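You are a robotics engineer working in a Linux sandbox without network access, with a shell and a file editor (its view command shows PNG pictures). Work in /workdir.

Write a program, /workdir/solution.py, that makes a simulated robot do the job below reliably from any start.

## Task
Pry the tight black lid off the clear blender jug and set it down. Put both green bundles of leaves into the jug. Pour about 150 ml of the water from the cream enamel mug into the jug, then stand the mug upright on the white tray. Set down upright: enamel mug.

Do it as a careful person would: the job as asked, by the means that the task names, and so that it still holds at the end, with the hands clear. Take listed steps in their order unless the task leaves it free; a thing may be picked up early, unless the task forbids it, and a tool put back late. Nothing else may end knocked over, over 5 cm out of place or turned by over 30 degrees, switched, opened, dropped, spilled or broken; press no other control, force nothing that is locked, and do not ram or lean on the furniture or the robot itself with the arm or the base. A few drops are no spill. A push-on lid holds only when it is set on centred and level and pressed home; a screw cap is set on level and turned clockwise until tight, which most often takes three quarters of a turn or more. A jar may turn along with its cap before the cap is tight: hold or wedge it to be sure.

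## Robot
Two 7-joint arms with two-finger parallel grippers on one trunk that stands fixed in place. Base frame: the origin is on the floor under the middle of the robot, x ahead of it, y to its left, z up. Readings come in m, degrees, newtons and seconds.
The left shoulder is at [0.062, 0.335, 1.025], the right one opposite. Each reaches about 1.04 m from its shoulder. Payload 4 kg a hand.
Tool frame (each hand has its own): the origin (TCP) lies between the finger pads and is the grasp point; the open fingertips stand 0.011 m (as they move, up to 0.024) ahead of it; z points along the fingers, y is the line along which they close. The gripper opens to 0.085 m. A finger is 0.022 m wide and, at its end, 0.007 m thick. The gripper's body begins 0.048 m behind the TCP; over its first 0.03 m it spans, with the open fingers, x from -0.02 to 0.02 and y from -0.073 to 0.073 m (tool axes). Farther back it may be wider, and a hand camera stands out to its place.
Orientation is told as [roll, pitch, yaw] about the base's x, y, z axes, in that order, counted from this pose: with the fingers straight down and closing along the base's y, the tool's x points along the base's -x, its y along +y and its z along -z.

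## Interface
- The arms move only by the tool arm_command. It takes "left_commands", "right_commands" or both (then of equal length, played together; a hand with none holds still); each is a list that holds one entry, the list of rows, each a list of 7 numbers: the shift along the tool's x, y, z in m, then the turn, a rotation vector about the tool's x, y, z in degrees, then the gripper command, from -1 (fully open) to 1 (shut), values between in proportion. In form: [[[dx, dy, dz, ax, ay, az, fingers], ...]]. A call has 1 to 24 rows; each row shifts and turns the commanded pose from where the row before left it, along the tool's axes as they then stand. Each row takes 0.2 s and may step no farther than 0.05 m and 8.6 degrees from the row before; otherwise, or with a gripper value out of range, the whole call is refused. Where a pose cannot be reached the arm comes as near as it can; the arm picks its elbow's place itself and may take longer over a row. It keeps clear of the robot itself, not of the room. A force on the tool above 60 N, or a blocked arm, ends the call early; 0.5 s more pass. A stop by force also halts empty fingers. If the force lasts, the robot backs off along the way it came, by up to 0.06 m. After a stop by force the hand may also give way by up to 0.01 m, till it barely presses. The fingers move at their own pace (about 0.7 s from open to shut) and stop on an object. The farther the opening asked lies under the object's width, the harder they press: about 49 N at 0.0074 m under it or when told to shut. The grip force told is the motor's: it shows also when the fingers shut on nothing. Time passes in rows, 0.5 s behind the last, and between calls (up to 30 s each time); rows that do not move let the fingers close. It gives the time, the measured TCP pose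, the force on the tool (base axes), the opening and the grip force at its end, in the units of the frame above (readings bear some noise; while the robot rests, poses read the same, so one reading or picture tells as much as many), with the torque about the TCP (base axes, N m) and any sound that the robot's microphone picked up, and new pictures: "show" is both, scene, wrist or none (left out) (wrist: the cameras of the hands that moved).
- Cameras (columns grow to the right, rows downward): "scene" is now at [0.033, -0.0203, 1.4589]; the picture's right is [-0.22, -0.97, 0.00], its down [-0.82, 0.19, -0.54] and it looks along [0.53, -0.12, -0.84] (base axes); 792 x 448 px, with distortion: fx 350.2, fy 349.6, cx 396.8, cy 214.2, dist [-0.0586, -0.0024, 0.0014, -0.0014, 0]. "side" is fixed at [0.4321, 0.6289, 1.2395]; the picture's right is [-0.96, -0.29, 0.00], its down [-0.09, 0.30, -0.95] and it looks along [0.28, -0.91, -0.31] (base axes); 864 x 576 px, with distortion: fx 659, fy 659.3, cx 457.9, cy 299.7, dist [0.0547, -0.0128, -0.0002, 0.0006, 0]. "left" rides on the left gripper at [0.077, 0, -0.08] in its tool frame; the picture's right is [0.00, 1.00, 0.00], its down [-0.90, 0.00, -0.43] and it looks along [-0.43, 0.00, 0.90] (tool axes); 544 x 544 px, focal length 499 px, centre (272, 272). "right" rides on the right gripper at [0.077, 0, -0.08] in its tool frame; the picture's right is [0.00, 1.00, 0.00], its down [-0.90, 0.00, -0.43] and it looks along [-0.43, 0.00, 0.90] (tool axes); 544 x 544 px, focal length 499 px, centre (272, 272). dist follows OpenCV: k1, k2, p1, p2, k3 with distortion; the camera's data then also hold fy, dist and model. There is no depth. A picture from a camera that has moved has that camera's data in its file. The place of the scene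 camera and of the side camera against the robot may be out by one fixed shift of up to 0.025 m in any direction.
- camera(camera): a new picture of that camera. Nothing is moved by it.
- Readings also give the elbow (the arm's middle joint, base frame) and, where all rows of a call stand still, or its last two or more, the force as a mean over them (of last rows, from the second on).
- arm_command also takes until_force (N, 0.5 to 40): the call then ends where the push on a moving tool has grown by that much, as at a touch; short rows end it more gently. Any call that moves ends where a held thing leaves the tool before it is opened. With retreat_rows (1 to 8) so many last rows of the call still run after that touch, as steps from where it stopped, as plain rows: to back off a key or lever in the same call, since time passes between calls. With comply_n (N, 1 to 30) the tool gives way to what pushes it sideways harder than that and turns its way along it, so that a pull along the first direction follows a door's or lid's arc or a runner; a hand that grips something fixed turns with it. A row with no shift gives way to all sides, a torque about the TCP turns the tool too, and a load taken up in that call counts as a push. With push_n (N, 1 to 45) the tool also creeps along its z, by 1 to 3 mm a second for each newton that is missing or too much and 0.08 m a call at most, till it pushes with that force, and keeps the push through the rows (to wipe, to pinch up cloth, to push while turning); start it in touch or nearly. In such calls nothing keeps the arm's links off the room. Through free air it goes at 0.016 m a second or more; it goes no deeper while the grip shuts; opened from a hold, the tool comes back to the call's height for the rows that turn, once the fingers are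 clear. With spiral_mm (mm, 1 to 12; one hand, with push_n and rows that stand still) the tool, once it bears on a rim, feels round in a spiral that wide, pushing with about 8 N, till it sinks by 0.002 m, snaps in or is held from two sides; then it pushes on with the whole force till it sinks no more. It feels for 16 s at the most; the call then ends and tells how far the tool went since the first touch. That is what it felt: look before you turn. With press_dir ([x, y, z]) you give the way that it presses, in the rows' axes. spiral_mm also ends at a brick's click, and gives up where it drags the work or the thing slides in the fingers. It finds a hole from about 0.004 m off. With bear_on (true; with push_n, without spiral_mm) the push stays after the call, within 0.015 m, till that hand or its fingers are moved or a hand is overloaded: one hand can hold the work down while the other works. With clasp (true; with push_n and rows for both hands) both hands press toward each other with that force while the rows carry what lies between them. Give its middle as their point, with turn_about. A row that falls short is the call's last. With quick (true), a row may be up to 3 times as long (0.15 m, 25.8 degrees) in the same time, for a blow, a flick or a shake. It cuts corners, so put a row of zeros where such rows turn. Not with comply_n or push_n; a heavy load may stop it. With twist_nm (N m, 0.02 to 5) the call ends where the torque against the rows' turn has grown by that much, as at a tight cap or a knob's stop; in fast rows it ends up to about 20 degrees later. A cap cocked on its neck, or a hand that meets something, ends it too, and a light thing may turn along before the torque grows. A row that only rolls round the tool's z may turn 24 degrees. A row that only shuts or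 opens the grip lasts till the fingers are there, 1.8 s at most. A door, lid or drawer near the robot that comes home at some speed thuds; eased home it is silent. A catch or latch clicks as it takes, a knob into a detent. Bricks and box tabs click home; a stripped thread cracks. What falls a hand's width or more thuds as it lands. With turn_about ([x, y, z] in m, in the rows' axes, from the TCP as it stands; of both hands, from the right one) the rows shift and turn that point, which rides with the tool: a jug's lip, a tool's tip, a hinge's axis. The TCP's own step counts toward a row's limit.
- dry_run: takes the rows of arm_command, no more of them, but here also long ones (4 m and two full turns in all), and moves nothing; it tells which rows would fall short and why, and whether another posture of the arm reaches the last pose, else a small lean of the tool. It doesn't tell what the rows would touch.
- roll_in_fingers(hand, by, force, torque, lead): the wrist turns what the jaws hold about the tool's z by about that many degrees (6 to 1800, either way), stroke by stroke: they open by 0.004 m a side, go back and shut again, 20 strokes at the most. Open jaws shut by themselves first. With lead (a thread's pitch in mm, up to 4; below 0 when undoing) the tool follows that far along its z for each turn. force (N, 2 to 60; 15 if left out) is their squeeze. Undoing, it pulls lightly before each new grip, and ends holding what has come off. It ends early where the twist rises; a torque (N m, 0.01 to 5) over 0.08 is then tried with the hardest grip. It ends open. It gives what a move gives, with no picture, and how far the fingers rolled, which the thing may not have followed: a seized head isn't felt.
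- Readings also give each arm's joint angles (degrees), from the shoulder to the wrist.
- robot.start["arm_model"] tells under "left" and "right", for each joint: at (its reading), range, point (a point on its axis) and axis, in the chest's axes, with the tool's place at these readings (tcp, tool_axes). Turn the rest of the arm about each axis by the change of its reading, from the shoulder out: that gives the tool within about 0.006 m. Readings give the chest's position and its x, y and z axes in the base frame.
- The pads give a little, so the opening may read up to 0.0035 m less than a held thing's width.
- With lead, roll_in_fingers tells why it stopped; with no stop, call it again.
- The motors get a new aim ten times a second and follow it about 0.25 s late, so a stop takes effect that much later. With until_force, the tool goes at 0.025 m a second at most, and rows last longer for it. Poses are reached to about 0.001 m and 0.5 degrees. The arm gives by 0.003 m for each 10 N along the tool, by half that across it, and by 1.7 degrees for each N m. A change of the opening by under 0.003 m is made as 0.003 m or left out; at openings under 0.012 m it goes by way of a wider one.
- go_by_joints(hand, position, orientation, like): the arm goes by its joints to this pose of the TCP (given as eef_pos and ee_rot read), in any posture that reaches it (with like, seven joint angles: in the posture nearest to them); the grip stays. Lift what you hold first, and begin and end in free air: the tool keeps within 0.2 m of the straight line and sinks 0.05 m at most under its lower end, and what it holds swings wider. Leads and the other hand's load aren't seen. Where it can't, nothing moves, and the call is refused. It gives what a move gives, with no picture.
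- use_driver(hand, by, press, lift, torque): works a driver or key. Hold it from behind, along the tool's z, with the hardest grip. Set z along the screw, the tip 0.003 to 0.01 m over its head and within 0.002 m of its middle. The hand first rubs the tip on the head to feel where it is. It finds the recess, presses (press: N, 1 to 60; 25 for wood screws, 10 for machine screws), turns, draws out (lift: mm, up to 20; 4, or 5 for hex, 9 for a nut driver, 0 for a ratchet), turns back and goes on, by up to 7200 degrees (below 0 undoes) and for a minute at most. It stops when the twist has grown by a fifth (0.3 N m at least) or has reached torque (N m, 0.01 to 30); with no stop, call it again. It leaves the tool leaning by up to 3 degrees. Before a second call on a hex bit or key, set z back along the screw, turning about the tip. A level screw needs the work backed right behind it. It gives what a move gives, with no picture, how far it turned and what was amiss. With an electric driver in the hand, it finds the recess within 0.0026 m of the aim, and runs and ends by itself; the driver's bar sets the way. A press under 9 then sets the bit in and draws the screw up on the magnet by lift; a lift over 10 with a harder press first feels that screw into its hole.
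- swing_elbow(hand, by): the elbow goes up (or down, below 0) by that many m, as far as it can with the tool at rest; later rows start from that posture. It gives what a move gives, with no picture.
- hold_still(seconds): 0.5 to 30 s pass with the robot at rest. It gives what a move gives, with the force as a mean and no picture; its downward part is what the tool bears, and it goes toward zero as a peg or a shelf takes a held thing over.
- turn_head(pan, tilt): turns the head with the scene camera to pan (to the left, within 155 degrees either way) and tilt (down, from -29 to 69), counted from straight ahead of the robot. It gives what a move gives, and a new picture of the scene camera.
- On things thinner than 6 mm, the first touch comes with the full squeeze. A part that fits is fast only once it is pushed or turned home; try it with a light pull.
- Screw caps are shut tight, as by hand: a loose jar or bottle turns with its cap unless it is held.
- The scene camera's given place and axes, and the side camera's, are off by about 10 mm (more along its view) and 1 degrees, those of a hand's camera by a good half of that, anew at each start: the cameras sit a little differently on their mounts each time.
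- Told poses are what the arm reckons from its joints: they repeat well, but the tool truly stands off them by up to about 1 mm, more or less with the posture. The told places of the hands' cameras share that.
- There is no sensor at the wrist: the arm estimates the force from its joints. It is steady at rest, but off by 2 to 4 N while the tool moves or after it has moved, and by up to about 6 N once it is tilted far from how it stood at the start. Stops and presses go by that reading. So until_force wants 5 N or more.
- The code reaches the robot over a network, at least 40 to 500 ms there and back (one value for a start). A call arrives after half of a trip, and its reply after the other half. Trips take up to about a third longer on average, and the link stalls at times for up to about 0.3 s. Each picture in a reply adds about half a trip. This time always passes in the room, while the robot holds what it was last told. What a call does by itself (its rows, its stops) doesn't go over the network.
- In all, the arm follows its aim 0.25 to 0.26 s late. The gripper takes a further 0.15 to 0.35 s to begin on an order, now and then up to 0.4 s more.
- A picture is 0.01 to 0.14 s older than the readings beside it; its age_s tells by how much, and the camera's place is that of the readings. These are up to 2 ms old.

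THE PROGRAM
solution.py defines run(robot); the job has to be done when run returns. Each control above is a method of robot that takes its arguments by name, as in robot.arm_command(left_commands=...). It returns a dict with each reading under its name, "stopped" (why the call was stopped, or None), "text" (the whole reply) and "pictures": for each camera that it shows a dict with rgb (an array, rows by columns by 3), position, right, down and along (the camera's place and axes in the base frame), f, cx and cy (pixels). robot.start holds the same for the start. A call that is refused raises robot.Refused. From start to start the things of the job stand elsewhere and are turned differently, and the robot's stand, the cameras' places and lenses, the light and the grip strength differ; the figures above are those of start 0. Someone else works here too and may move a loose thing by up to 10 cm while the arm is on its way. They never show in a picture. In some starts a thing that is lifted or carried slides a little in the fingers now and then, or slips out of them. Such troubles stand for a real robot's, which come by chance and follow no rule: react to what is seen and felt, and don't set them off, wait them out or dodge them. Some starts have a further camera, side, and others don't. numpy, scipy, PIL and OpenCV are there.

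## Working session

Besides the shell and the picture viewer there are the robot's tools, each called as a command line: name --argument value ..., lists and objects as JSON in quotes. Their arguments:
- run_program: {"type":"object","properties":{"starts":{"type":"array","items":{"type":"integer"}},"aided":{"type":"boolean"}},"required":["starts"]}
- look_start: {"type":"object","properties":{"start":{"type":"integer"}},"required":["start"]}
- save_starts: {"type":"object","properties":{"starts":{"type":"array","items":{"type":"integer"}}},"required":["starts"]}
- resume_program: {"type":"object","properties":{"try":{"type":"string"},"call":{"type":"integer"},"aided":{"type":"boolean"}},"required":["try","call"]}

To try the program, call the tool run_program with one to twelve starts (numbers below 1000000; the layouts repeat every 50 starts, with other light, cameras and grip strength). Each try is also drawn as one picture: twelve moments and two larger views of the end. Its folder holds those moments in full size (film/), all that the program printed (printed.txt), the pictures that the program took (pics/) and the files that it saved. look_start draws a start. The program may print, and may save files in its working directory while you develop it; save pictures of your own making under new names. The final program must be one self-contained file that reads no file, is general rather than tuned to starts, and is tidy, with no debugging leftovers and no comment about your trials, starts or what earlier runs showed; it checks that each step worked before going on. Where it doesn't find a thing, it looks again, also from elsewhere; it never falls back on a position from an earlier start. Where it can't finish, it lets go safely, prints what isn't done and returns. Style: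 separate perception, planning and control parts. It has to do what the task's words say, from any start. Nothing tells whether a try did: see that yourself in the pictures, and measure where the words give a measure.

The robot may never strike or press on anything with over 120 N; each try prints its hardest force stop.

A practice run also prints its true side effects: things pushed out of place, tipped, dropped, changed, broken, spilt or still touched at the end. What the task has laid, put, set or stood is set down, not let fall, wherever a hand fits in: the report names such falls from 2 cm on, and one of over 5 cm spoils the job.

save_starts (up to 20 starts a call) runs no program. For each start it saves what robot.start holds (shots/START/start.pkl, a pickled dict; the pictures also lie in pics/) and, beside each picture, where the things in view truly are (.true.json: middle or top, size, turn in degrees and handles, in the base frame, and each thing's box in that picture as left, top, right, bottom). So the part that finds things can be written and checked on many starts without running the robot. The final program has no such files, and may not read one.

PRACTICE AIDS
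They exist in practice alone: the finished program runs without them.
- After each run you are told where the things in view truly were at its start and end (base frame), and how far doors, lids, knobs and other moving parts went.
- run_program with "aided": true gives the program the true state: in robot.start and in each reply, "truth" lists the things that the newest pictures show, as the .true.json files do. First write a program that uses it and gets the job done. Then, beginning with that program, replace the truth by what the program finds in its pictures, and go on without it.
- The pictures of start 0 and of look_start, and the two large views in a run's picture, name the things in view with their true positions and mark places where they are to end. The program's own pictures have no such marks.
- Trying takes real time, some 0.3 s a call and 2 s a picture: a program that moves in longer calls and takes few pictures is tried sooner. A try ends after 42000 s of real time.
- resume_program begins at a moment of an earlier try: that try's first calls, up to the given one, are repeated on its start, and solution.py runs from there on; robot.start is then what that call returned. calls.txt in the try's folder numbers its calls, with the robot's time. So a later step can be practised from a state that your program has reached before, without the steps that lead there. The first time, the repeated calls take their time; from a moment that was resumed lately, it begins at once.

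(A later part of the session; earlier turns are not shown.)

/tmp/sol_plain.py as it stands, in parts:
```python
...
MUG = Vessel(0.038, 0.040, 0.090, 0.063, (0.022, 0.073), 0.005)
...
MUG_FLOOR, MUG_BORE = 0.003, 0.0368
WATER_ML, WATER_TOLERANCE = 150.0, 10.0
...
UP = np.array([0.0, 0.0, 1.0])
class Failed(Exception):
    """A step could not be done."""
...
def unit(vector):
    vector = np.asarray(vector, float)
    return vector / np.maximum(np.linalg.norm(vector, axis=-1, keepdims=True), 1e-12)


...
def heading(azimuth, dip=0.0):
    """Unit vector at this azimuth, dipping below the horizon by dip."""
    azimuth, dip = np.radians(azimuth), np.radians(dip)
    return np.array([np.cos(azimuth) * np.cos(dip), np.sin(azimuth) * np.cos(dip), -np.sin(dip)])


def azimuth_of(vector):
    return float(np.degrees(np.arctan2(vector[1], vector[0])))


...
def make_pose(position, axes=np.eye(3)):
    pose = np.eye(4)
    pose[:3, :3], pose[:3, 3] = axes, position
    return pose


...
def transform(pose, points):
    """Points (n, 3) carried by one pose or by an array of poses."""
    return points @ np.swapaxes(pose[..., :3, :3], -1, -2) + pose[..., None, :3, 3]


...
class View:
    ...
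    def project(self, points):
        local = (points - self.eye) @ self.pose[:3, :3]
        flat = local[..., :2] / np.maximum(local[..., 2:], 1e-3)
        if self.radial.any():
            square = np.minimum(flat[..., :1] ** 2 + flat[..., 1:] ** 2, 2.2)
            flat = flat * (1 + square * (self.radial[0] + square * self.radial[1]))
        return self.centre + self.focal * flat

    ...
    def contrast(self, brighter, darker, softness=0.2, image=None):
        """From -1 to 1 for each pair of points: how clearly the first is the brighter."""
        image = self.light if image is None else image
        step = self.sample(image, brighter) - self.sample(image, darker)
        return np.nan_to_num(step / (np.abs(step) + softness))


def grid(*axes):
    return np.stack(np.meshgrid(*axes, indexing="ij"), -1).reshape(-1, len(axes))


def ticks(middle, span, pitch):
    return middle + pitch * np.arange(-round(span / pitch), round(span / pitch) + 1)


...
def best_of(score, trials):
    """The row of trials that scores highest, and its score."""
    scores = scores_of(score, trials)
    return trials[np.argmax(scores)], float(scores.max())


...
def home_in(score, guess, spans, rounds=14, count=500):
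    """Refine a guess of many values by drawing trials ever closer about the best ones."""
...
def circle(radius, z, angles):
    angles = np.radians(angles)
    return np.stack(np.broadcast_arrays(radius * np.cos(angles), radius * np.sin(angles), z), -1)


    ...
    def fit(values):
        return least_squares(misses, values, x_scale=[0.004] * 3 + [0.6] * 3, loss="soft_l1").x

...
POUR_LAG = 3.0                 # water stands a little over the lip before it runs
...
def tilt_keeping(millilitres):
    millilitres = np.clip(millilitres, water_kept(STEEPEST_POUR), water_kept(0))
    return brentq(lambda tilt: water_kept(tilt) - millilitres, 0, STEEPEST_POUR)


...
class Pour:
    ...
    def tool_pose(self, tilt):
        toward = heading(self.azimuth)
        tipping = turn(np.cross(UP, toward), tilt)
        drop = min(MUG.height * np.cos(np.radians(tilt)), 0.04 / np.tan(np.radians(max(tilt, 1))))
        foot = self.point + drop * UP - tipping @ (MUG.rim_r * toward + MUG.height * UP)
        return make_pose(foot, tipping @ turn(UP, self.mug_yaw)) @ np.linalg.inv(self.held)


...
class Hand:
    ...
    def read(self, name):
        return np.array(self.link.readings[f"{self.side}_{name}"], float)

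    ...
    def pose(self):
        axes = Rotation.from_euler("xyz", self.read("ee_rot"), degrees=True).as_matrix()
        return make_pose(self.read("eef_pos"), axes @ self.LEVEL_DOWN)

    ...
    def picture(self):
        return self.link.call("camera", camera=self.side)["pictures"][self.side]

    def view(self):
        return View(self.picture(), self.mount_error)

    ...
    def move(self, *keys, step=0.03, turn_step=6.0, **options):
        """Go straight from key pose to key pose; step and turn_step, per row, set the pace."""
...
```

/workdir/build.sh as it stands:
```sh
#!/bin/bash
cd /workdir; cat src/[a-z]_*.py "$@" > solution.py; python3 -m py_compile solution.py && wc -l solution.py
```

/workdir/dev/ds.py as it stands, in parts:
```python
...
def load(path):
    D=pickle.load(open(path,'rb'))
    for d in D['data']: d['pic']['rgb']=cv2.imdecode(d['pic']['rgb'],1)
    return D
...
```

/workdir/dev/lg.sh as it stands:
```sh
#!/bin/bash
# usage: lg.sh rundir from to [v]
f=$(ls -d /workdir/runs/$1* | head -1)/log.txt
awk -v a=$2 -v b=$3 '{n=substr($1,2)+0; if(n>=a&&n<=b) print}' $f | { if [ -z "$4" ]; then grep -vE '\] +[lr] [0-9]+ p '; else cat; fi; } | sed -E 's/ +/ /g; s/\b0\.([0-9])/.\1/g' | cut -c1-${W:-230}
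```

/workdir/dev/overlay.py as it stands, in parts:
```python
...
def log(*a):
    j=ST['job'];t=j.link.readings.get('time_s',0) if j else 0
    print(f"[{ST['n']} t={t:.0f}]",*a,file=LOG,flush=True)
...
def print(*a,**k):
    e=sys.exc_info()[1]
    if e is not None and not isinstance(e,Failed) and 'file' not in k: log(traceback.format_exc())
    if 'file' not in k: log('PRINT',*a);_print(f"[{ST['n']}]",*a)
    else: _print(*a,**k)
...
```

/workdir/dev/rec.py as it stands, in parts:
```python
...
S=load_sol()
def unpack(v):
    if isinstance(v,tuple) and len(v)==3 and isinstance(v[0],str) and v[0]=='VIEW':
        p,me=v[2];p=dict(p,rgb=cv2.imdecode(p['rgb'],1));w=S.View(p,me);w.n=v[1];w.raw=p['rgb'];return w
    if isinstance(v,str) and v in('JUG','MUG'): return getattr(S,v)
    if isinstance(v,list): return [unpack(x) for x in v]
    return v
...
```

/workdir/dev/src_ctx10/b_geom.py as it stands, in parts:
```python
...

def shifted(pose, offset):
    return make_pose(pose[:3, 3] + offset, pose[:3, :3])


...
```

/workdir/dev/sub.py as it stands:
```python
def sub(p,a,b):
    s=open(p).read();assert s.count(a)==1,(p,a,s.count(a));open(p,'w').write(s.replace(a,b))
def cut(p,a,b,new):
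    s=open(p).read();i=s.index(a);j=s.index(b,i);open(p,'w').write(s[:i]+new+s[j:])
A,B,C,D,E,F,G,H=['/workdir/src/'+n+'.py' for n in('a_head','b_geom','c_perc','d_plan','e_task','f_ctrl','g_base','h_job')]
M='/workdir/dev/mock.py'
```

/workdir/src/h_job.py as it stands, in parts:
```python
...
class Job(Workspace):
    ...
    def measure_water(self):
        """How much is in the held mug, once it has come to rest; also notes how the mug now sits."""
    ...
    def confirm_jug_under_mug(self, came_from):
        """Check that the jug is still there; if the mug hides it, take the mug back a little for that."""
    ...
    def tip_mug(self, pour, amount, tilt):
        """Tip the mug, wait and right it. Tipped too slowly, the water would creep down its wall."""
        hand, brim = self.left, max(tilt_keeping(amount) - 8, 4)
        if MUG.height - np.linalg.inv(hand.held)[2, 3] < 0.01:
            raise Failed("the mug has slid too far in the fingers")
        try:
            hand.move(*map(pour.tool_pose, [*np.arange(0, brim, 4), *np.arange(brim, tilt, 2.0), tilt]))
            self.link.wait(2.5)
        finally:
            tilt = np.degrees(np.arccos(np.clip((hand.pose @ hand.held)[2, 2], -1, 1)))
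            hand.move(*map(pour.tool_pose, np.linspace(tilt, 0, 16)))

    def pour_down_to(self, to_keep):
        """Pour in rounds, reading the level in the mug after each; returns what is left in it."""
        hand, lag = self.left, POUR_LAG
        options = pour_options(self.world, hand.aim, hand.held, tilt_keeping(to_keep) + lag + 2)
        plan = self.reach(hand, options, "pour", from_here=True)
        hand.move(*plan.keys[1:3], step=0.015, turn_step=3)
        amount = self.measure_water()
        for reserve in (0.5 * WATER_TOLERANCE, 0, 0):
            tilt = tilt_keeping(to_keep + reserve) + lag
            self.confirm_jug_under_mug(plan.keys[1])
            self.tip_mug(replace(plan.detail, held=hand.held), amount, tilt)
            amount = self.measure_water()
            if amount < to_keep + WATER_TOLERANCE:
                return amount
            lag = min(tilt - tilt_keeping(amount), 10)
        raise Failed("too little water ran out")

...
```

View /workdir/dev/m1.jpg

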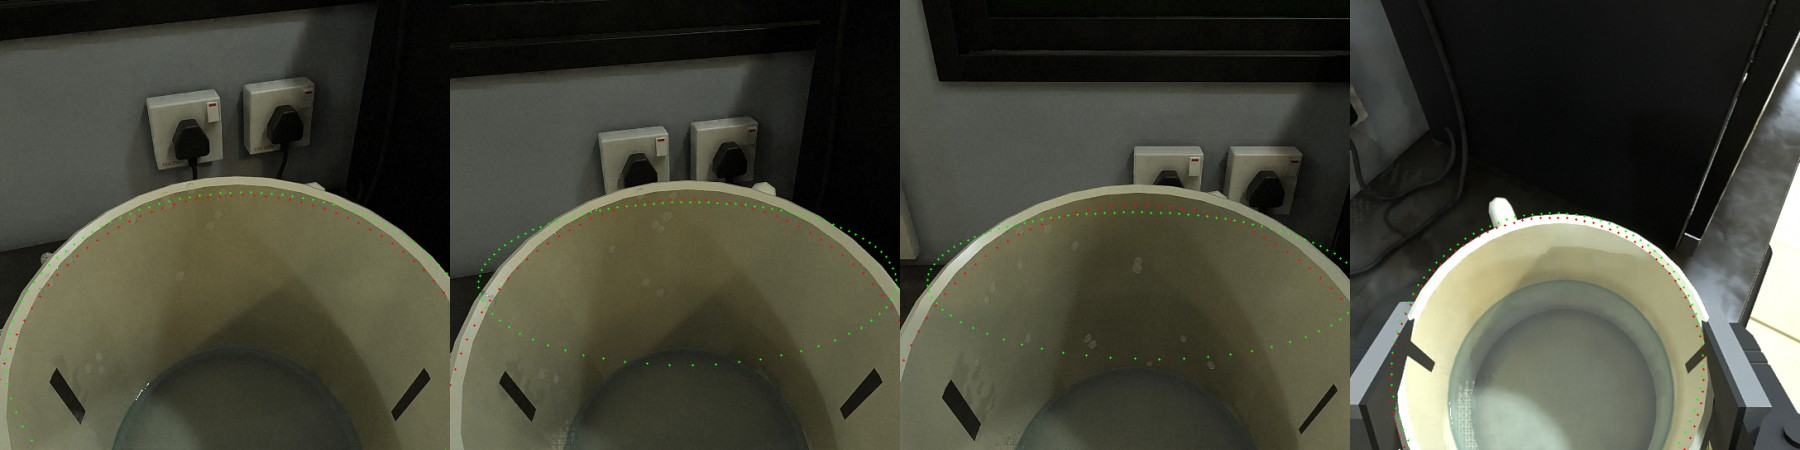

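```bash
cd /workdir; cat > dev/joint2.py <<'EOF'
BASE=0.2;SWING_COST=0.004;SLIDE_COST=0.0
def read_held_mug(view, expected):
    bead, top, across = MUG.wall / 2, transform(expected, MUG.height * UP[None])[0], view.pose[:3, 0]
    turn_axes, axes = np.array([across, unit(np.cross(UP, across))]), expected[:3, :3]
    blueness = np.log(view.rgb[..., 2] / view.rgb[..., 0])
    far_side = circle(1, 0, azimuth_of(top - view.eye) + np.arange(-135, 136, 3))
    ring = circle(MUG.rim_r - bead, -bead, np.arange(0, 360, 5))
    outward = unit(np.cross(top + ring @ axes.T - view.eye, np.cross(UP, ring) @ axes.T))

    def turned(trials):
        return Rotation.from_rotvec(trials[:, 3:5] @ turn_axes, degrees=True).as_matrix() @ axes

    def lip(spread, trials):
        line = top + trials[:, None, :3] + ring @ np.swapaxes(turned(trials), 1, 2)
        outer, inner = (view.contrast(line + (bead - spread) * side, line + (bead + spread) * side, 0.1)
                        for side in (outward, -outward))
        return ((np.abs(outer.reshape(len(trials), 12, -1).mean(axis=2)).mean(axis=1) + inner.mean(axis=1)) / 2
                - BASE * (inner != 0).mean(axis=1))

    def water(spread, trials):
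        middles = (top + trials[:, :3] - (MUG.height - trials[:, 5:]) * turned(trials)[:, :, 2])[:, None]
        return view.contrast(middles + (MUG_BORE - spread) * far_side, middles + (MUG_BORE + spread) * far_side,
                             0.04, blueness).mean(axis=1)

    def both(spread, trials):
        return lip(spread, trials) + water(spread, trials) - SWING_COST * np.abs(trials[:, 3:5]).sum(axis=1)

    def rough(swing):
        pivoting = -0.03 * np.radians(swing) * turn_axes[1]
        shifts = grid(ticks(0, 0.0045, 0.0015), ticks(0, 0.012, 0.0015), ticks(-0.008, 0.016, 0.002)) @ [*turn_axes, UP] + pivoting
        shift = best_of(partial(lip, 0.0014), np.column_stack([shifts, np.tile([swing, 0, 0], (len(shifts), 1))]))[0][:3]
        guess, _ = best_of(partial(water, 0.0012), grid(*shift[:, None], ticks(swing, 4, 1), ticks(0, 4, 1),
                                                        np.arange(0, MUG.height - 0.01, 0.0015)))
        return home_in(partial(both, 0.0008), guess, [0.0008] * 3 + [1, 0.5, 0.001])

    starts = list(map(rough, ticks(0, 18, 6)))
    start, _ = max(starts, key=lambda fit: fit[1])
    best = home_in(partial(both, 0.0004), start, [0.0003] * 3 + [0.4, 0.2, 0.0004])[0][None]
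    mug = make_pose(top + best[0, :3] - MUG.height * turned(best)[0, :, 2], turned(best)[0])
    return (mug, 1e6 * np.pi * MUG_BORE ** 2 * (best[0, 5] - MUG_FLOOR), lip(0.0004, best)[0], water(0.0004, best)[0], best[0], starts)
EOF
cat > dev/wt11.py <<'EOF'
import os;os.environ['OMP_NUM_THREADS']=os.environ['OPENBLAS_NUM_THREADS']='1'
import sys;sys.path.insert(0,'/workdir/dev')
from rec import *
import time,itertools
cv2.setNumThreads(1)
exec(open('/workdir/dev/'+sys.argv[1]).read(),S.__dict__)
for kv in sys.argv[3:]: k,v=kv.split('=');S.__dict__[k]=float(v)
D=[d for d in pickle.load(open('/workdir/dev/mugset.pkl','rb')) if any(p in d[0]+'.' for p in sys.argv[2].split(','))]
def one(items):
    out=[];H=None
    for run,v,exp,t in items:
        v=unpack(v)
        if H is None or exp[2,3]<0.8: H=np.linalg.inv(v.pose)@exp
        t0=time.time();mug,ml,c,cw,fit,*_=S.read_held_mug(v,v.pose@H);H=np.linalg.inv(v.pose)@mug
        ax=mug[:3,:3];mid=mug[:3,3]+.045*ax[:,2]+.014*S.heading(t[3])
        out.append((run,v.n,ml,np.degrees(np.arccos(min(mug[2,2],1))),t[4],c,cw,1000*(mid-t[:3]),time.time()-t0,fit))
    return out
if __name__=='__main__':
    from multiprocessing import Pool
    with Pool(2) as p: R=p.map(one,[list(g) for k,g in itertools.groupby(D,key=lambda d:d[0])],1)
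    for g in R:
        print(g[0][0][:3],g[0][0][9:],' '.join('%.0f(%.0f/%.0f%s)'%(r[2],r[3],r[4],'!!' if abs(r[3]-r[4])>3.5 or np.abs(r[7]).max()>6.5 else '') for r in g))
    A=[r for g in R for r in g]
    print('tilt rms %.2f max %.1f; centre rms'%(np.sqrt(np.mean([(r[3]-r[4])**2 for r in A])),max(abs(r[3]-r[4]) for r in A)),np.sqrt(np.mean([r[7]**2 for r in A],0)).round(1),'lip',np.sort([r[5] for r in A])[[0,1,2,3,len(A)//2]].round(2),'water',np.sort([r[6] for r in A])[[0,1,2,3,len(A)//2]].round(2),'t %.1f'%np.mean([r[8] for r in A]))
    pickle.dump(A,open('/tmp/wt11.pkl','wb'))
EOF
time python3 dev/wt11.py joint2.py _
```

```text
044 1 195(0/0) 197(0/1) 40(1/1)
044 15 197(1/0) 196(1/1) 54(0/1)
044 18 197(0/0) 198(2/2) 53(0/1)
044 2 192(0/0) 190(0/0) 45(0/1)
044 21 195(1/0) 195(1/1) 52(0/0)
044 3 189(1/0) 189(1/1) 39(0/0)
044 5 194(0/0) 194(0/0) 193(1/0) 193(1/2) 38(2/2)
044 6 201(1/0) 200(2/1) 52(1/1)
046 50 200(1/1) 200(0/1) 61(12/11) 46(7/6) 36(5/5) 34(1/0)
046 54 191(1/0) 191(1/0) 47(1/1)
046 57 199(0/0) 198(1/0) 54(1/0)
046 58 197(0/0) 185(1/1) 185(0/0) 51(2/2)
046 59 194(0/0) 193(1/1) 48(0/0)
046 60 199(0/0) 198(0/1) 59(0/0)
046 61 199(1/0) 196(0/1) 55(1/2)
046 62 197(1/0) 194(1/0) 52(1/1)
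046 63 195(0/0) 196(4/4) 68(6/5) 54(7/6)
046 64 200(1/0) 200(1/0) 200(0/1) 48(0/1)
046 66 198(0/0) 199(1/1) 51(0/0)
046 67 194(0/0) 192(0/0) 50(1/1)
047 60 199(1/1) 54(1/1)
048 60 199(0/1!!) 54(0/1!!)
049 60 199(0/1!!) 53(1/1!!)
050 100 194(0/0) 196(1/0) 52(0/1)
050 117 200(0/0) 207(1/4) 200(0/0) 200(0/1) 57(1/1)
050 70 197(0/1) 198(1/2) 59(1/1) 45(0/0)
050 72 203(1/0) 202(1/1) 56(1/1)
050 73 197(1/0) 198(2/3) 61(4/4) 50(0/1)
050 74 193(0/0) 192(0/0) 47(1/1)
050 75 193(1/0) 193(0/2) 57(1/2)
050 76 200(0/0) 199(1/0) 54(1/1)
050 77 200(0/0) 201(3/4) 57(1/1)
050 78 200(1/0) 202(0/1) 57(1/1)
050 79 195(1/0) 195(5/7) 59(12/13) 43(10/11)
053 102 193(1/0) 190(1/3) 69(2/7!!) 77(4/15!!) 85(5/18!!) 59(1/0) 59(3/4!!) 61(3/10!!) 61(5/15!!) 57(1/14!!) 56(1/14!!) 53(1/0)
053 104 194(0/0) 194(5/6) 45(0/0)
053 106 201(0/0) 202(2/3) 59(2/2)
053 108 202(0/1) 206(2/2) 201(1/0) 200(0/1) 69(5/6) 61(0/0)
053 116 189(1/1) 190(2/2) 43(1/1)
053 118 191(0/0) 193(1/0) 47(0/1)
053 121 203(1/0) 203(0/1) 101(14/13) 23(1/0)
053 124 189(0/0) 190(0/0) 36(1/1)
053 127 189(1/0) 190(2/3) 46(1/1)
053 69 190(0/0) 189(1/1) 39(3/3)
053 75 193(1/0) 193(0/3) 48(1/2)
053 79 196(1/0) 192(1/0) 191(1/1) 48(2/1)
tilt rms 2.35 max 13.3; centre rms [5.4 2.6 3.6] lip [0.16 0.16 0.2  0.23 0.44] water [0.32 0.34 0.39 0.41 0.6 ] t 1.8
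real	2m30.353s
user	4m33.529s
sys	0m18.348s
```

```bash
cd /workdir; cat > dev/wt12.py <<'EOF'
import sys;sys.path.insert(0,'/workdir/dev')
from rec import *
exec(open('/workdir/dev/'+sys.argv[1]).read(),S.__dict__)
D=pickle.load(open('/workdir/dev/mugset.pkl','rb'))
ims=[]
for run,v,exp,t in D:
    if not(run=='053_start102' and v[1] in(167,)): continue
    v=unpack(v)
    r=S.read_held_mug(v,exp)
    for g,sc in r[5]: print((g*[1000,1000,1000,1,1,1000]).round(1),round(sc,3))
    across=v.pose[:3,0];ta=np.array([across,S.unit(np.cross(S.UP,across))]);top=S.transform(exp,np.array([[0,0,.09]]))[0]
    im=cv2.resize(np.clip(v.raw[...,::-1]*1.3,0,255).astype(np.uint8),None,fx=2,fy=2,interpolation=cv2.INTER_CUBIC)
    for (g,sc),col in zip([r[5][i] for i in(2,4,5)],((0,255,0),(0,0,255),(255,0,255))):
        ax=S.Rotation.from_rotvec(g[3:5]@ta,degrees=True).as_matrix()@exp[:3,:3]
        for p in v.project(top+g[:3]+S.circle(.0385,-.0015,np.arange(0,360,4))@ax.T)*2: cv2.circle(im,(int(round(p[0])),int(round(p[1]))),2,col,-1)
        for p in v.project(top+g[:3]-(.09-g[5])*ax[:,2]+S.circle(.0368,0,np.arange(0,360,4)))*2: cv2.circle(im,(int(round(p[0])),int(round(p[1]))),2,col,-1)
    cv2.imwrite('/workdir/dev/m1.jpg',im[380:])
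EOF
python3 dev/wt12.py joint2.py
```

```text
[12.8 -4.9 -5.8 -6.6  1.7 19.8] 0.846
[15.6 -3.9 -7.3 -6.6  0.7 18.7] 0.811
[12.1 -3.9 -6.  -5.5  1.2 19.5] 0.868
[ 8.2 -2.6 -4.9 -3.   1.  20. ] 0.902
[-3.   0.2 -3.6  6.2  1.3 18.6] 0.863
[-3.   0.2 -3.6  6.2  1.3 18.6] 0.863
[-3.4  0.2 -3.8  6.5  1.4 18.8] 0.852
```

View /workdir/dev/m1.jpg

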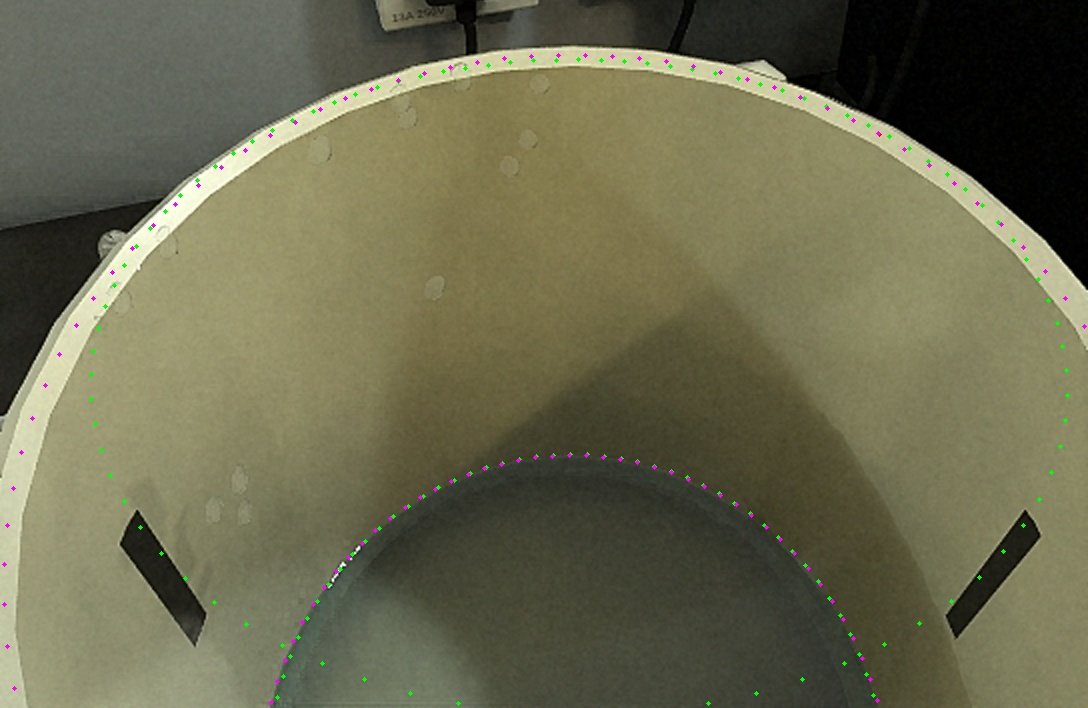

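```bash
cd /workdir; cat > dev/joint3.py <<'EOF'
BASE=0.2;SWING_COST=0.004;WW=1.0;SLIDE_COST=0.0
def support(view, line, contrasts):
    """For a line's being there: what its contrasts exceed a blank's by, over its length in the picture."""
    lengths = np.linalg.norm(np.gradient(view.project(line) / view.focal, axis=-2), axis=-1)
    return ((contrasts - BASE) * (contrasts != 0) * lengths).sum(axis=-1)

def read_held_mug(view, expected):
    bead, top, across = MUG.wall / 2, transform(expected, MUG.height * UP[None])[0], view.pose[:3, 0]
    turn_axes, axes = np.array([across, unit(np.cross(UP, across))]), expected[:3, :3]
    blueness = np.log(view.rgb[..., 2] / view.rgb[..., 0])
    far_side = circle(1, 0, azimuth_of(top - view.eye) + np.arange(-135, 136, 3))
    ring = circle(MUG.rim_r - bead, -bead, np.arange(0, 360, 5))
    outward = unit(np.cross(top + ring @ axes.T - view.eye, np.cross(UP, ring) @ axes.T))

    def turned(trials):
        return Rotation.from_rotvec(trials[:, 3:5] @ turn_axes, degrees=True).as_matrix() @ axes

    def lip(spread, trials):
        line = top + trials[:, None, :3] + ring @ np.swapaxes(turned(trials), 1, 2)
        outer, inner = (view.contrast(line + (bead - spread) * side, line + (bead + spread) * side, 0.1)
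                        for side in (outward, -outward))
        stretches = outer.reshape(len(trials), 12, -1)
        outer = (stretches * np.sign(stretches.sum(axis=2, keepdims=True))).reshape(inner.shape)
        return support(view, line, (outer + inner) / 2)

    def water(spread, trials):
        middles = (top + trials[:, :3] - (MUG.height - trials[:, 5:]) * turned(trials)[:, :, 2])[:, None]
        return support(view, middles + MUG_BORE * far_side, view.contrast(middles + (MUG_BORE - spread) * far_side, middles + (MUG_BORE + spread) * far_side,
                             0.04, blueness))

    def both(spread, trials):
        return lip(spread, trials) + WW * water(spread, trials) - SWING_COST * np.abs(trials[:, 3:5]).sum(axis=1)

    def rough(swing):
        pivoting = -0.03 * np.radians(swing) * turn_axes[1]
        shifts = grid(ticks(0, 0.0045, 0.0015), ticks(0, 0.012, 0.0015), ticks(-0.008, 0.016, 0.002)) @ [*turn_axes, UP] + pivoting
        shift = best_of(partial(lip, 0.0014), np.column_stack([shifts, np.tile([swing, 0, 0], (len(shifts), 1))]))[0][:3]
        guess, _ = best_of(partial(water, 0.0012), grid(*shift[:, None], ticks(swing, 4, 1), ticks(0, 4, 1),
                                                        np.arange(0, MUG.height - 0.01, 0.0015)))
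        return home_in(partial(both, 0.0008), guess, [0.0008] * 3 + [1, 0.5, 0.001])

    starts = list(map(rough, ticks(0, 18, 6)))
    start, _ = max(starts, key=lambda fit: fit[1])
    best = home_in(partial(both, 0.0004), start, [0.0003] * 3 + [0.4, 0.2, 0.0004])[0][None]
    mug = make_pose(top + best[0, :3] - MUG.height * turned(best)[0, :, 2], turned(best)[0])
    return (mug, 1e6 * np.pi * MUG_BORE ** 2 * (best[0, 5] - MUG_FLOOR), lip(0.0004, best)[0], water(0.0004, best)[0], best[0], starts)
EOF
python3 dev/wt12.py joint3.py; time python3 dev/wt11.py joint3.py _ SWING_COST=0.008
```

```text
[ 10.3   2.8   1.1 -14.4  -1.3  27.8] 0.668
[13.4 -6.3 -6.3 -6.6  3.  19.2] 1.231
[ 8.2 -2.6 -4.9 -3.   0.9 20.1] 1.372
[ 8.2 -2.6 -4.9 -3.   0.9 20.1] 1.372
[-3.4  0.7 -3.3  6.   0.9 19.2] 1.422
[-6.7  0.7 -3.4  9.2  1.8 17.5] 1.436
[-10.6   1.5  -2.7  12.1   2.   16.1] 1.383
044 1 195(0/0) 197(0/1) 42(1/1)
044 15 197(1/0) 196(2/1) 54(0/1)
044 18 197(0/0) 198(2/2) 54(0/1)
044 2 192(0/0) 191(0/0) 45(0/1)
044 21 195(1/0) 195(1/1) 52(0/0)
044 3 189(1/0) 189(2/1) 40(0/0)
044 5 195(0/0) 194(1/0) 193(1/0) 193(2/2) 38(2/2)
044 6 198(1/0) 198(0/1) 47(0/1)
046 50 200(1/1) 200(0/1) 61(12/11) 46(6/6) 36(5/5) 35(1/0)
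046 54 193(1/0) 191(1/0) 47(1/1)
046 57 199(0/0) 199(1/0) 52(1/0)
046 58 197(0/0) 185(1/1) 185(0/0) 52(2/2)
046 59 194(0/0) 193(1/1) 48(0/0)
046 60 199(0/0) 198(1/1) 59(0/0)
046 61 199(0/0) 196(0/1) 54(1/2)
046 62 197(1/0) 194(1/0) 52(1/1)
046 63 195(1/0) 196(4/4) 68(6/5) 54(7/6)
046 64 200(1/0) 200(1/0) 200(0/1) 49(0/1)
046 66 199(0/0) 199(1/1) 51(0/0)
046 67 194(0/0) 193(0/0) 50(1/1)
047 60 199(0/1) 54(1/1)
048 60 199(0/1!!) 55(1/1!!)
049 60 199(0/1!!) 53(1/1!!)
050 100 194(0/0) 196(1/0) 54(0/1)
050 117 200(0/0) 208(1/4) 201(0/0) 200(1/1) 57(1/1)
050 70 197(0/1) 198(1/2) 59(1/1) 45(0/0)
050 72 203(1/0) 202(1/1) 61(1/1)
050 73 197(1/0) 198(3/3) 61(3/4) 50(0/1)
050 74 194(0/0) 192(1/0) 46(1/1)
050 75 193(1/0) 193(0/2) 57(1/2)
050 76 200(0/0) 199(1/0) 54(1/1)
050 77 200(0/0) 201(3/4) 57(1/1)
050 78 200(1/0) 202(0/1) 57(1/1)
050 79 195(1/0) 195(6/7) 58(12/13) 43(10/11)
053 102 191(2/0) 191(5/3) 68(8/7) 69(16/15) 58(20/18) 59(1/0) 60(4/4) 62(9/10) 65(14/15) 64(13/14) 60(14/14) 53(1/0)
053 104 194(0/0) 194(5/6) 47(0/0)
053 106 201(0/0) 202(1/3) 59(2/2)
053 108 202(0/1) 205(1/2) 200(0/0) 200(1/1) 69(5/6) 62(0/0)
053 116 190(2/1) 190(1/2) 43(1/1)
053 118 191(0/0) 193(1/0) 48(0/1)
053 121 203(1/0) 201(1/1) 102(14/13) 22(1/0)
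053 124 189(0/0) 190(0/0) 40(1/1)
053 127 189(1/0) 190(2/3) 45(0/1)
053 69 190(0/0) 189(1/1) 38(3/3)
053 75 192(1/0) 192(1/3) 50(0/2)
053 79 197(1/0) 192(1/0) 191(1/1) 43(1/1)
tilt rms 0.74 max 3.4; centre rms [4.8 2.6 3.5] lip [0.42 0.43 0.54 0.56 1.08] water [0.17 0.21 0.21 0.24 0.53] t 2.7
real	3m40.763s
user	6m49.933s
sys	0m19.740s
```

```bash
cd /workdir; cat > /tmp/e3.py <<'EOF'
import sys;sys.path.insert(0,'/workdir/dev')
from sub import *
s=open(C).read()
i=s.index('def read_held_mug(')
new='''def support(view, lines, contrasts):
    """Evidence for lines: by how much their contrasts exceed a blank's, over their length in the picture."""
    lengths = np.linalg.norm(np.gradient(view.project(lines) / view.focal, axis=-2), axis=-1)
    return ((contrasts - 0.2) * (contrasts != 0) * lengths).sum(axis=-1)


def read_held_mug(view, expected):
    """The held mug's pose, the millilitres in it, and whether its lip and the water's edge show clearly.

    The rounded lip is brighter than the mug's inside, and stands out stretch by stretch from the
    background; the water is bluish. A trial is the lip's shift, the mug's swing between the fingers,
    its lean aside and the water's level."""
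    bead, top = MUG.wall / 2, transform(expected, MUG.height * UP[None])[0]
    across, ahead = view.pose[:3, 0], unit(np.cross(UP, view.pose[:3, 0]))
    blueness = np.log(view.rgb[..., 2] / view.rgb[..., 0])
    far_side = circle(1, 0, azimuth_of(top - view.eye) + np.arange(-135, 136, 3))
    ring, axes = circle(MUG.rim_r - bead, -bead, np.arange(0, 360, 5)), expected[:3, :3]
    outward = unit(np.cross(top + ring @ axes.T - view.eye, np.cross(UP, ring) @ axes.T))

    def turned(trials):
        return Rotation.from_rotvec(trials[:, 3:5] @ [across, ahead], degrees=True).as_matrix() @ axes

    def lip(spread, trials):
        lines = top + trials[:, None, :3] + ring @ np.swapaxes(turned(trials), 1, 2)
        outer, inner = (view.contrast(lines + (bead - spread) * side, lines + (bead + spread) * side, 0.1)
                        for side in (outward, -outward))
        stretches = outer.reshape(len(trials), 12, -1)
        outer = (stretches * np.sign(stretches.sum(axis=2, keepdims=True))).reshape(inner.shape)
        return support(view, lines, (outer + inner) / 2)

    def water(spread, trials):
        middles = top + trials[:, :3] - (MUG.height - trials[:, 5:]) * turned(trials)[:, :, 2]
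        lines = middles[:, None] + MUG_BORE * far_side
        return support(view, lines, view.contrast(lines - spread * far_side, lines + spread * far_side,
                                                  0.04, blueness))

    def both(spread, trials):
        return lip(spread, trials) + water(spread, trials) - 0.008 * np.abs(trials[:, 3:5]).sum(axis=1)

    def rough(swing):
        slides = grid(ticks(0, 0.0045, 0.0015), ticks(-0.03 * np.radians(swing), 0.012, 0.0015),
                      ticks(-0.008, 0.016, 0.002), [swing], [0], [0])
        slides[:, :3] = slides[:, :3] @ [across, ahead, UP]
        shift = best_of(partial(lip, 0.0014), slides)[0][:3]
        guess, _ = best_of(partial(water, 0.0012), grid(*shift[:, None], ticks(swing, 4, 1), ticks(0, 4, 1),
                                                        np.arange(0, MUG.height - 0.01, 0.0015)))
        return home_in(partial(both, 0.0008), guess, [0.0008] * 3 + [1, 0.5, 0.001])

    start, _ = max(map(rough, ticks(0, 18, 6)), key=lambda fit: fit[1])
    best = home_in(partial(both, 0.0004), start, [0.0003] * 3 + [0.4, 0.2, 0.0004])[0][None]
    mug = make_pose(top + best[0, :3] - MUG.height * turned(best)[0, :, 2], turned(best)[0])
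    return (mug, 1e6 * np.pi * MUG_BORE ** 2 * (best[0, 5] - MUG_FLOOR),
            lip(0.0004, best)[0] > 0.25 and water(0.0004, best)[0] > 0.06)
'''
open(C,'w').write(s[:i]+new)
sub(B,'''def shifted(pose, offset):''','''def tilt_of(pose):
    return float(np.degrees(np.arccos(np.clip(pose[2, 2], -1, 1))))


def shifted(pose, offset):''')
sub(H,'''            tilt = np.degrees(np.arccos(np.clip((hand.pose @ hand.held)[2, 2], -1, 1)))
            hand.move(*map(pour.tool_pose, np.linspace(tilt, 0, 16)))''','''            hand.move(*map(pour.tool_pose, np.linspace(tilt_of(hand.pose @ hand.held), 0, 16)))''')
cut(H,'''            tilt = tilt_keeping(to_keep + reserve) + lag''','''        raise Failed("too little water ran out")''','''            pour, tilt = replace(plan.detail, held=hand.held), tilt_keeping(to_keep + reserve) + lag
            self.confirm_jug_under_mug(plan.keys[1])
            self.tip_mug(pour, amount, tilt)
            amount = self.measure_water()
            if amount < to_keep + WATER_TOLERANCE:
                return amount
            reached = min(tilt, tilt_of(pour.tool_pose(tilt) @ hand.held))
            lag = np.clip(reached - tilt_keeping(amount), 0, 2 * POUR_LAG)
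''')
EOF
python3 /tmp/e3.py; sed -n '/def pour_down_to/,/too little/p' src/h_job.py; grep -E "PRINT|== |workable|the jug\]|lid\]|TRUTH.*(jug|lid)|the tray" runs/053_start127/log.txt | sed -E 's/ +/ /g; s/\b0\.([0-9])/.\1/g' | cut -c1-220 | awk '!s[$3 $4 $5 $6 $7 $8]++' | head -70
```

```text
    def pour_down_to(self, to_keep):
        """Pour in rounds, reading the level in the mug after each; returns what is left in it."""
        hand, lag = self.left, POUR_LAG
        options = pour_options(self.world, hand.aim, hand.held, tilt_keeping(to_keep) + lag + 2)
        plan = self.reach(hand, options, "pour", from_here=True)
        hand.move(*plan.keys[1:3], step=0.015, turn_step=3)
        amount = self.measure_water()
        for reserve in (0.5 * WATER_TOLERANCE, 0, 0):
            pour, tilt = replace(plan.detail, held=hand.held), tilt_keeping(to_keep + reserve) + lag
            self.confirm_jug_under_mug(plan.keys[1])
            self.tip_mug(pour, amount, tilt)
            amount = self.measure_water()
            if amount < to_keep + WATER_TOLERANCE:
                return amount
            reached = min(tilt, tilt_of(pour.tool_pose(tilt) @ hand.held))
            lag = np.clip(reached - tilt_keeping(amount), 0, 2 * POUR_LAG)
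        raise Failed("too little water ran out")
[0 t=0] TRUTH blender jug [ .774 -.425 .853 -151. 0. ] bundle [ .57 -.121 .787 -105. 17. ] bundle [ .626 -.14 .783 -97. 35. ] enamel cup [.634 .176 .805 0. 0. ] draining tray [ .702 -.157 0. -105. 0. ]
[0 t=0] == survey
[20 t=38] TRUTH blender lid [ .794 -.413 .963 -151. 0. ]
[34 t=61] == pry_lid
[38 t=67] workable [P(.795,-.414,.760 x@-150 z@0/-90)] -> False cpu 2.0
[38 t=67] workable [P(.764,.026,.760 x@170 z@0/-90)] -> True cpu 1.4
[38 t=67] == carry_jug
[44 t=89] travel [right, the jug] -> plan c=1.72 [P(.734,-.430,1.028 x@15 z@15/40), P(.786,-.416,.983 x@15 z@15/40), P(.786,-.416,1.043 x@15 z@15/40), P(.770,-.193,1.043 x@-5 z@-5/40), P(.755,.030,1.043 x@-25 z@-25/40), 
[50 t=97] TRUTH blender jug [ .762 -.427 .855 -153. 10. ] blender lid [ .764 -.422 .968 -153. 10. ]
[50 t=97] PRINT pry_lid: it slipped out of the fingers
[50 t=97] == recover
[51 t=98] TRUTH blender jug [ .782 -.422 .853 -152. 0. ] blender lid [ .803 -.411 .963 -152. 0. ]
[56 t=105] workable [P(.804,-.411,.760 x@-152 z@0/nan)] -> False cpu 1.8
[56 t=105] workable [P(.764,.026,.760 x@168 z@0/-90)] -> True cpu 1.1
[64 t=121] TRUTH blender jug [ .783 -.422 .911 -152. 0. ] blender lid [ .803 -.411 1.022 -152. 0. ]
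[65 t=127] TRUTH blender jug [ .764 -.228 .911 -169. 0. ] blender lid [ .787 -.223 1.022 -169. 0. ]
[66 t=128] TRUTH blender jug [ .76 -.196 .911 -172. 0. ] blender lid [ .783 -.192 1.022 -172. 0. ]
[67 t=134] TRUTH blender jug [ .744 -.001 .91 171. 0. ] blender lid [ .766 -.005 1.021 171. 0. ]
[68 t=135] TRUTH blender jug [ .742 .031 .909 168. 1. ] blender lid [ .764 .027 1.021 168. 1. ]
[69 t=138] TRUTH blender jug [ .741 .031 .856 168. 1. ] blender lid [ .763 .027 .968 168. 1. ]
[71 t=142] TRUTH blender lid [ .767 .025 .963 168. 0. ]
[83 t=171] travel [right, the lid] -> plan c=.56 [P(.735,.007,1.047 x@30 z@30/62), P(.763,.024,.986 x@30 z@30/62), P(.768,.015,1.011 x@24 z@51/60), P(.768,.015,1.031 x@24 z@51/60)] q=[26. 44. -0. 46. -2. 61. 5.] None cpu
[92 t=185] TRUTH blender lid [ .766 .024 .969 168. 2. ]
[95 t=190] == set_lid_down
[96 t=196] TRUTH blender jug [ .814 .075 .853 163. 0. ] blender lid [ .662 -.303 .99 176. 1. ]
[97 t=198] TRUTH blender lid [ .621 -.431 .991 176. 0. ]
[99 t=204] TRUTH blender lid [ .622 -.431 .782 176. 0. ]
[115 t=239] == load_bundle
[117 t=244] workable [P(.838,.069,.760 x@162 z@0/-90)] -> True cpu 1.0
[122 t=256] == take_bundle
[129 t=271] == insert_bundle
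[146 t=311] workable [P(.838,.069,.760 x@161 z@0/nan)] -> True cpu 1.2
[176 t=379] == pour_water
[179 t=383] == take_mug
[196 t=438] == tip_mug
[202 t=456] PRINT Poured about 144 ml.
[202 t=456] == stand_mug
[202 t=456] reach the tray plan c=2.95 [P(.836,.039,1.044 x@-16 z@-15/17), P(.836,.039,1.044 x@-16 z@-15/17), P(.608,-.108,1.044 x@-46 z@-45/17), P(.608,-.108,.845 x@-46 z@-45/17), P(.560,-.061,.865 x@-46 z@-45/17)] q=[ 
[214 t=486] == return_jug
[222 t=511] PRINT return_jug: the right arm has no way to the jug
[251 t=557] PRINT Not done: put the jug back in its place
```

View /workdir/runs/053_start127/film.png

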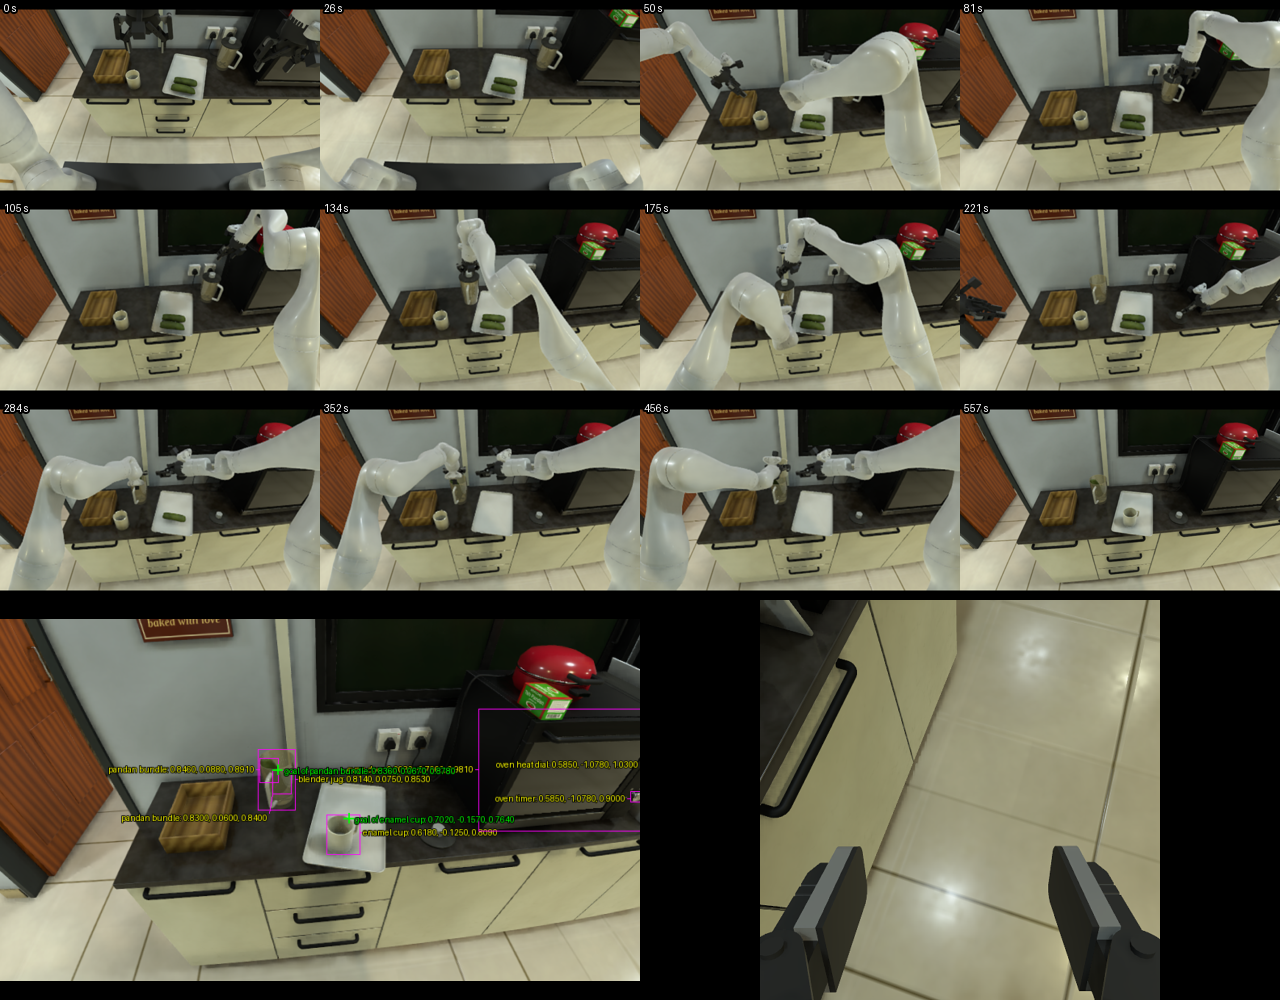

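```bash
cd /workdir; W=200 bash dev/lg.sh 053_start124 34 60 | head -40; echo; W=200 bash dev/lg.sh 053_start108 116 124 | head; grep TRUTH runs/053_start108/log.txt | grep bundle | sed -E 's/ +/ /g; s/\b0\.([0-9])/.\1/g' | cut -c1-150 | head -20; cat dev/resume.py
```

```text
[34 t=60] find_bundles [view34, [.864 .0285 .785 ], [.2, .2]] -> [[ .849 -.0035 -71. ], [ .908 .0065 -78. ]]
[34 t=60] == pry_lid
[35 t=64] travel [right, a place to look from] -> plan c=.22 [P(.564,-.223,1.123 x@-45 z@-45/64)] q=[ 27. 20. 0. 74. 26. 78. -75.] None cpu .0
[36 t=64] find_lid [view36, [ .6039 -.2628 .945 ], [.12, .12]] -> [[ .6162 -.2731 .945 ], .5952]
[36 t=64] find_handle [JUG, [[view36, [ .6162 -.2731 .76 ]]]] -> [127, .01342]
[37 t=68] travel [right, a place to look from] -> plan c=.81 [P(.445,-.174,1.059 x@-30 z@-30/28)] q=[ 63. 15. 0. 121. 67. 72. -133.] None cpu .0
[38 t=68] find_handle [JUG, [[view36, [ .6162 -.2731 .76 ]], [view38, [ .6162 -.2731 .76 ]]]] -> [-172, .7207]
[38 t=68] workable [P(.616,-.273,.760 x@-172 z@0/-90)] -> True cpu 1.6
[42 t=85] travel [right, a place to wait] -> plan c=.25 [P(.420,-.400,1.120 x@45 z@45/50)] q=[-44. 0. 0. 106. -41. 77. 100.] None cpu .0
[49 t=104] travel [left, the jug's handle] -> plan c=.50 [P(.449,-.277,.877 x@-7 z@-7/20), P(.515,-.285,.853 x@-7 z@-7/20)] q=[ 66. 66. -27. 76. -74. -81. 47.] cpu .7
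[50 t=107] travel [right, the lid] -> plan c=.28 [P(.606,-.291,1.053 x@60 z@60/75), P(.615,-.276,.985 x@60 z@60/75), P(.623,-.280,1.011 x@57 z@98/71), P(.623,-.280,1.031 x@57 z@98/71)] q=[ -4. 28. 0. 
[51 t=107] find_lid [view51, [ .6162 -.2731 .945 ], [.03, .03]] -> [[ .6156 -.2735 .945 ], .2925]
[51 t=107] PRINT pry_lid: the jug is not where it was
[51 t=107] == recover
[54 t=110] == pry_lid
[57 t=120] travel [left, a place to wait] -> plan c=.25 [P(.420,.400,1.120 x@-45 z@-45/50)] q=[-44. 0. 0. 106. -41. 77. 100.] None cpu .6
[59 t=123] travel [right, a place to look from] -> plan c=.05 [P(.588,-.322,1.123 x@60 z@60/64)] q=[-14. 22. 0. 71. -26. 80. 77.] None cpu .0
[60 t=123] find_lid [view60, [ .6162 -.2731 .945 ], [.12, .12]] -> [[ .6161 -.2743 .945 ], .7075]
[60 t=123] find_handle [JUG, [[view60, [ .6161 -.2743 .76 ]]]] -> [37, .1249]
[60 t=123] workable [P(.616,-.274,.760 x@-172 z@0/-90)] -> True cpu 1.4

[116 t=255] find_rim [view116, JUG, [ .6468 -.3192 .76 ]] -> [[ .6469 -.3195 .76 ], .4564]
[116 t=255] find_leaves [[view114, view116], P(.647,-.319,.760 x@148 z@0/-90)] -> arr(1800, 3)
[116 t=255] == load_bundle
[119 t=263] travel [left, a place to look from] -> plan c=1.02 [P(.821,-.042,.965 x@-30 z@-30/54)] q=[25. 57. -0. 41. -4. 46. 7.] None cpu .0
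[120 t=263] find_bundles [view120, [ .9005 -.0875 .785 ], [.2, .2]] -> [[ .9015 -.0875 -81. ]]
[120 t=263] workable [P(.647,-.319,.760 x@148 z@0/-90)] -> True cpu 1.0
[120 t=263] == take_bundle
[122 t=271] travel [left, a bundle] -> plan c=4.08 [P(.843,-.036,.871 x@72 z@-54/38), P(.889,-.061,.800 x@72 z@-54/38), P(.843,-.036,.911 x@72 z@-54/38)] q=[ 14. 65. -0. 52. -61. 35. -57.] [P(.902,-.0
[123 t=271] PRINT load_bundle: the bundle is not where it was
[123 t=271] == recover
[0 t=0] TRUTH blender jug [ .708 -.441 .853 -172. 0. ] bundle [ .903 -.087 .787 101. 17. ] bundle [ .845 -.095 .783 109. 35. ] enamel cup [ .726 .162 
[98 t=203] TRUTH bundle [ .845 -.097 .813 105. 35. ]
[99 t=206] TRUTH bundle [ .809 -.084 .907 105. 35. ]
[100 t=210] TRUTH bundle [ .754 -.229 .991 134. 55. ]
[101 t=214] TRUTH bundle [ .697 -.319 1.103 -169. 106. ]
[102 t=218] TRUTH bundle [ .677 -.325 1.067 -146. 109. ]
[103 t=221] TRUTH bundle [ .654 -.336 1.039 -60. 83. ]
[105 t=226] TRUTH bundle [ .659 -.344 .934 -60. 83. ]
[106 t=227] TRUTH bundle [ .659 -.343 .855 -18. 84. ]
[143 t=321] TRUTH bundle [ .9 -.088 .818 102. 17. ]
[144 t=324] TRUTH bundle [ .856 -.064 .897 99. 22. ]
[145 t=326] TRUTH bundle [ .726 -.117 1.035 81. 17. ]
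[146 t=330] TRUTH bundle [ .674 -.254 1.092 60. 69. ]
[147 t=332] TRUTH bundle [ .638 -.302 1.039 149. 93. ]
[149 t=337] TRUTH bundle [ .636 -.3 .95 148. 93. ]
[150 t=338] TRUTH bundle [ .624 -.304 .858 -156. 110. ]
[288 t=713] TRUTH blender jug [ .622 -.307 .853 141. 0. ] bundle [ .653 -.346 .856 -22. 83. ]
[289 t=715] TRUTH blender jug [ .621 -.304 .859 140. 2. ] bundle [ .62 -.302 .865 -161. 111. ] bundle [ .652 -.344 .861 -35. 83. ]
[290 t=717] TRUTH blender jug [ .661 -.37 .86 160. 2. ] bundle [ .659 -.368 .865 -142. 111. ] bundle [ .703 -.397 .862 -17. 83. ]
[291 t=720] TRUTH blender jug [ .702 -.437 .859 180. 2. ] bundle [ .699 -.436 .864 -121. 111. ] bundle [ .751 -.449 .861 3. 82. ]
# usage: resume.py RUN call expfile  -> builds solution.py
import sys,glob,pickle,subprocess
d=sorted(glob.glob(f'/workdir/runs/{sys.argv[1]}*'))[0];S=pickle.load(open(d+'/snap.pkl','rb'))
if len(sys.argv)<3: print([(n,k) for n,k,_ in S]);sys.exit()
n=int(sys.argv[2]);blob=[b for m,k,b in S if m==n][0]
open('/tmp/res.py','w').write(f'\nRESUME=({n},{blob!r})\n'+open(sys.argv[3]).read())
subprocess.run(['/workdir/build.sh','dev/overlay.py','/tmp/res.py']);print(d.split('/')[-1],n)
```

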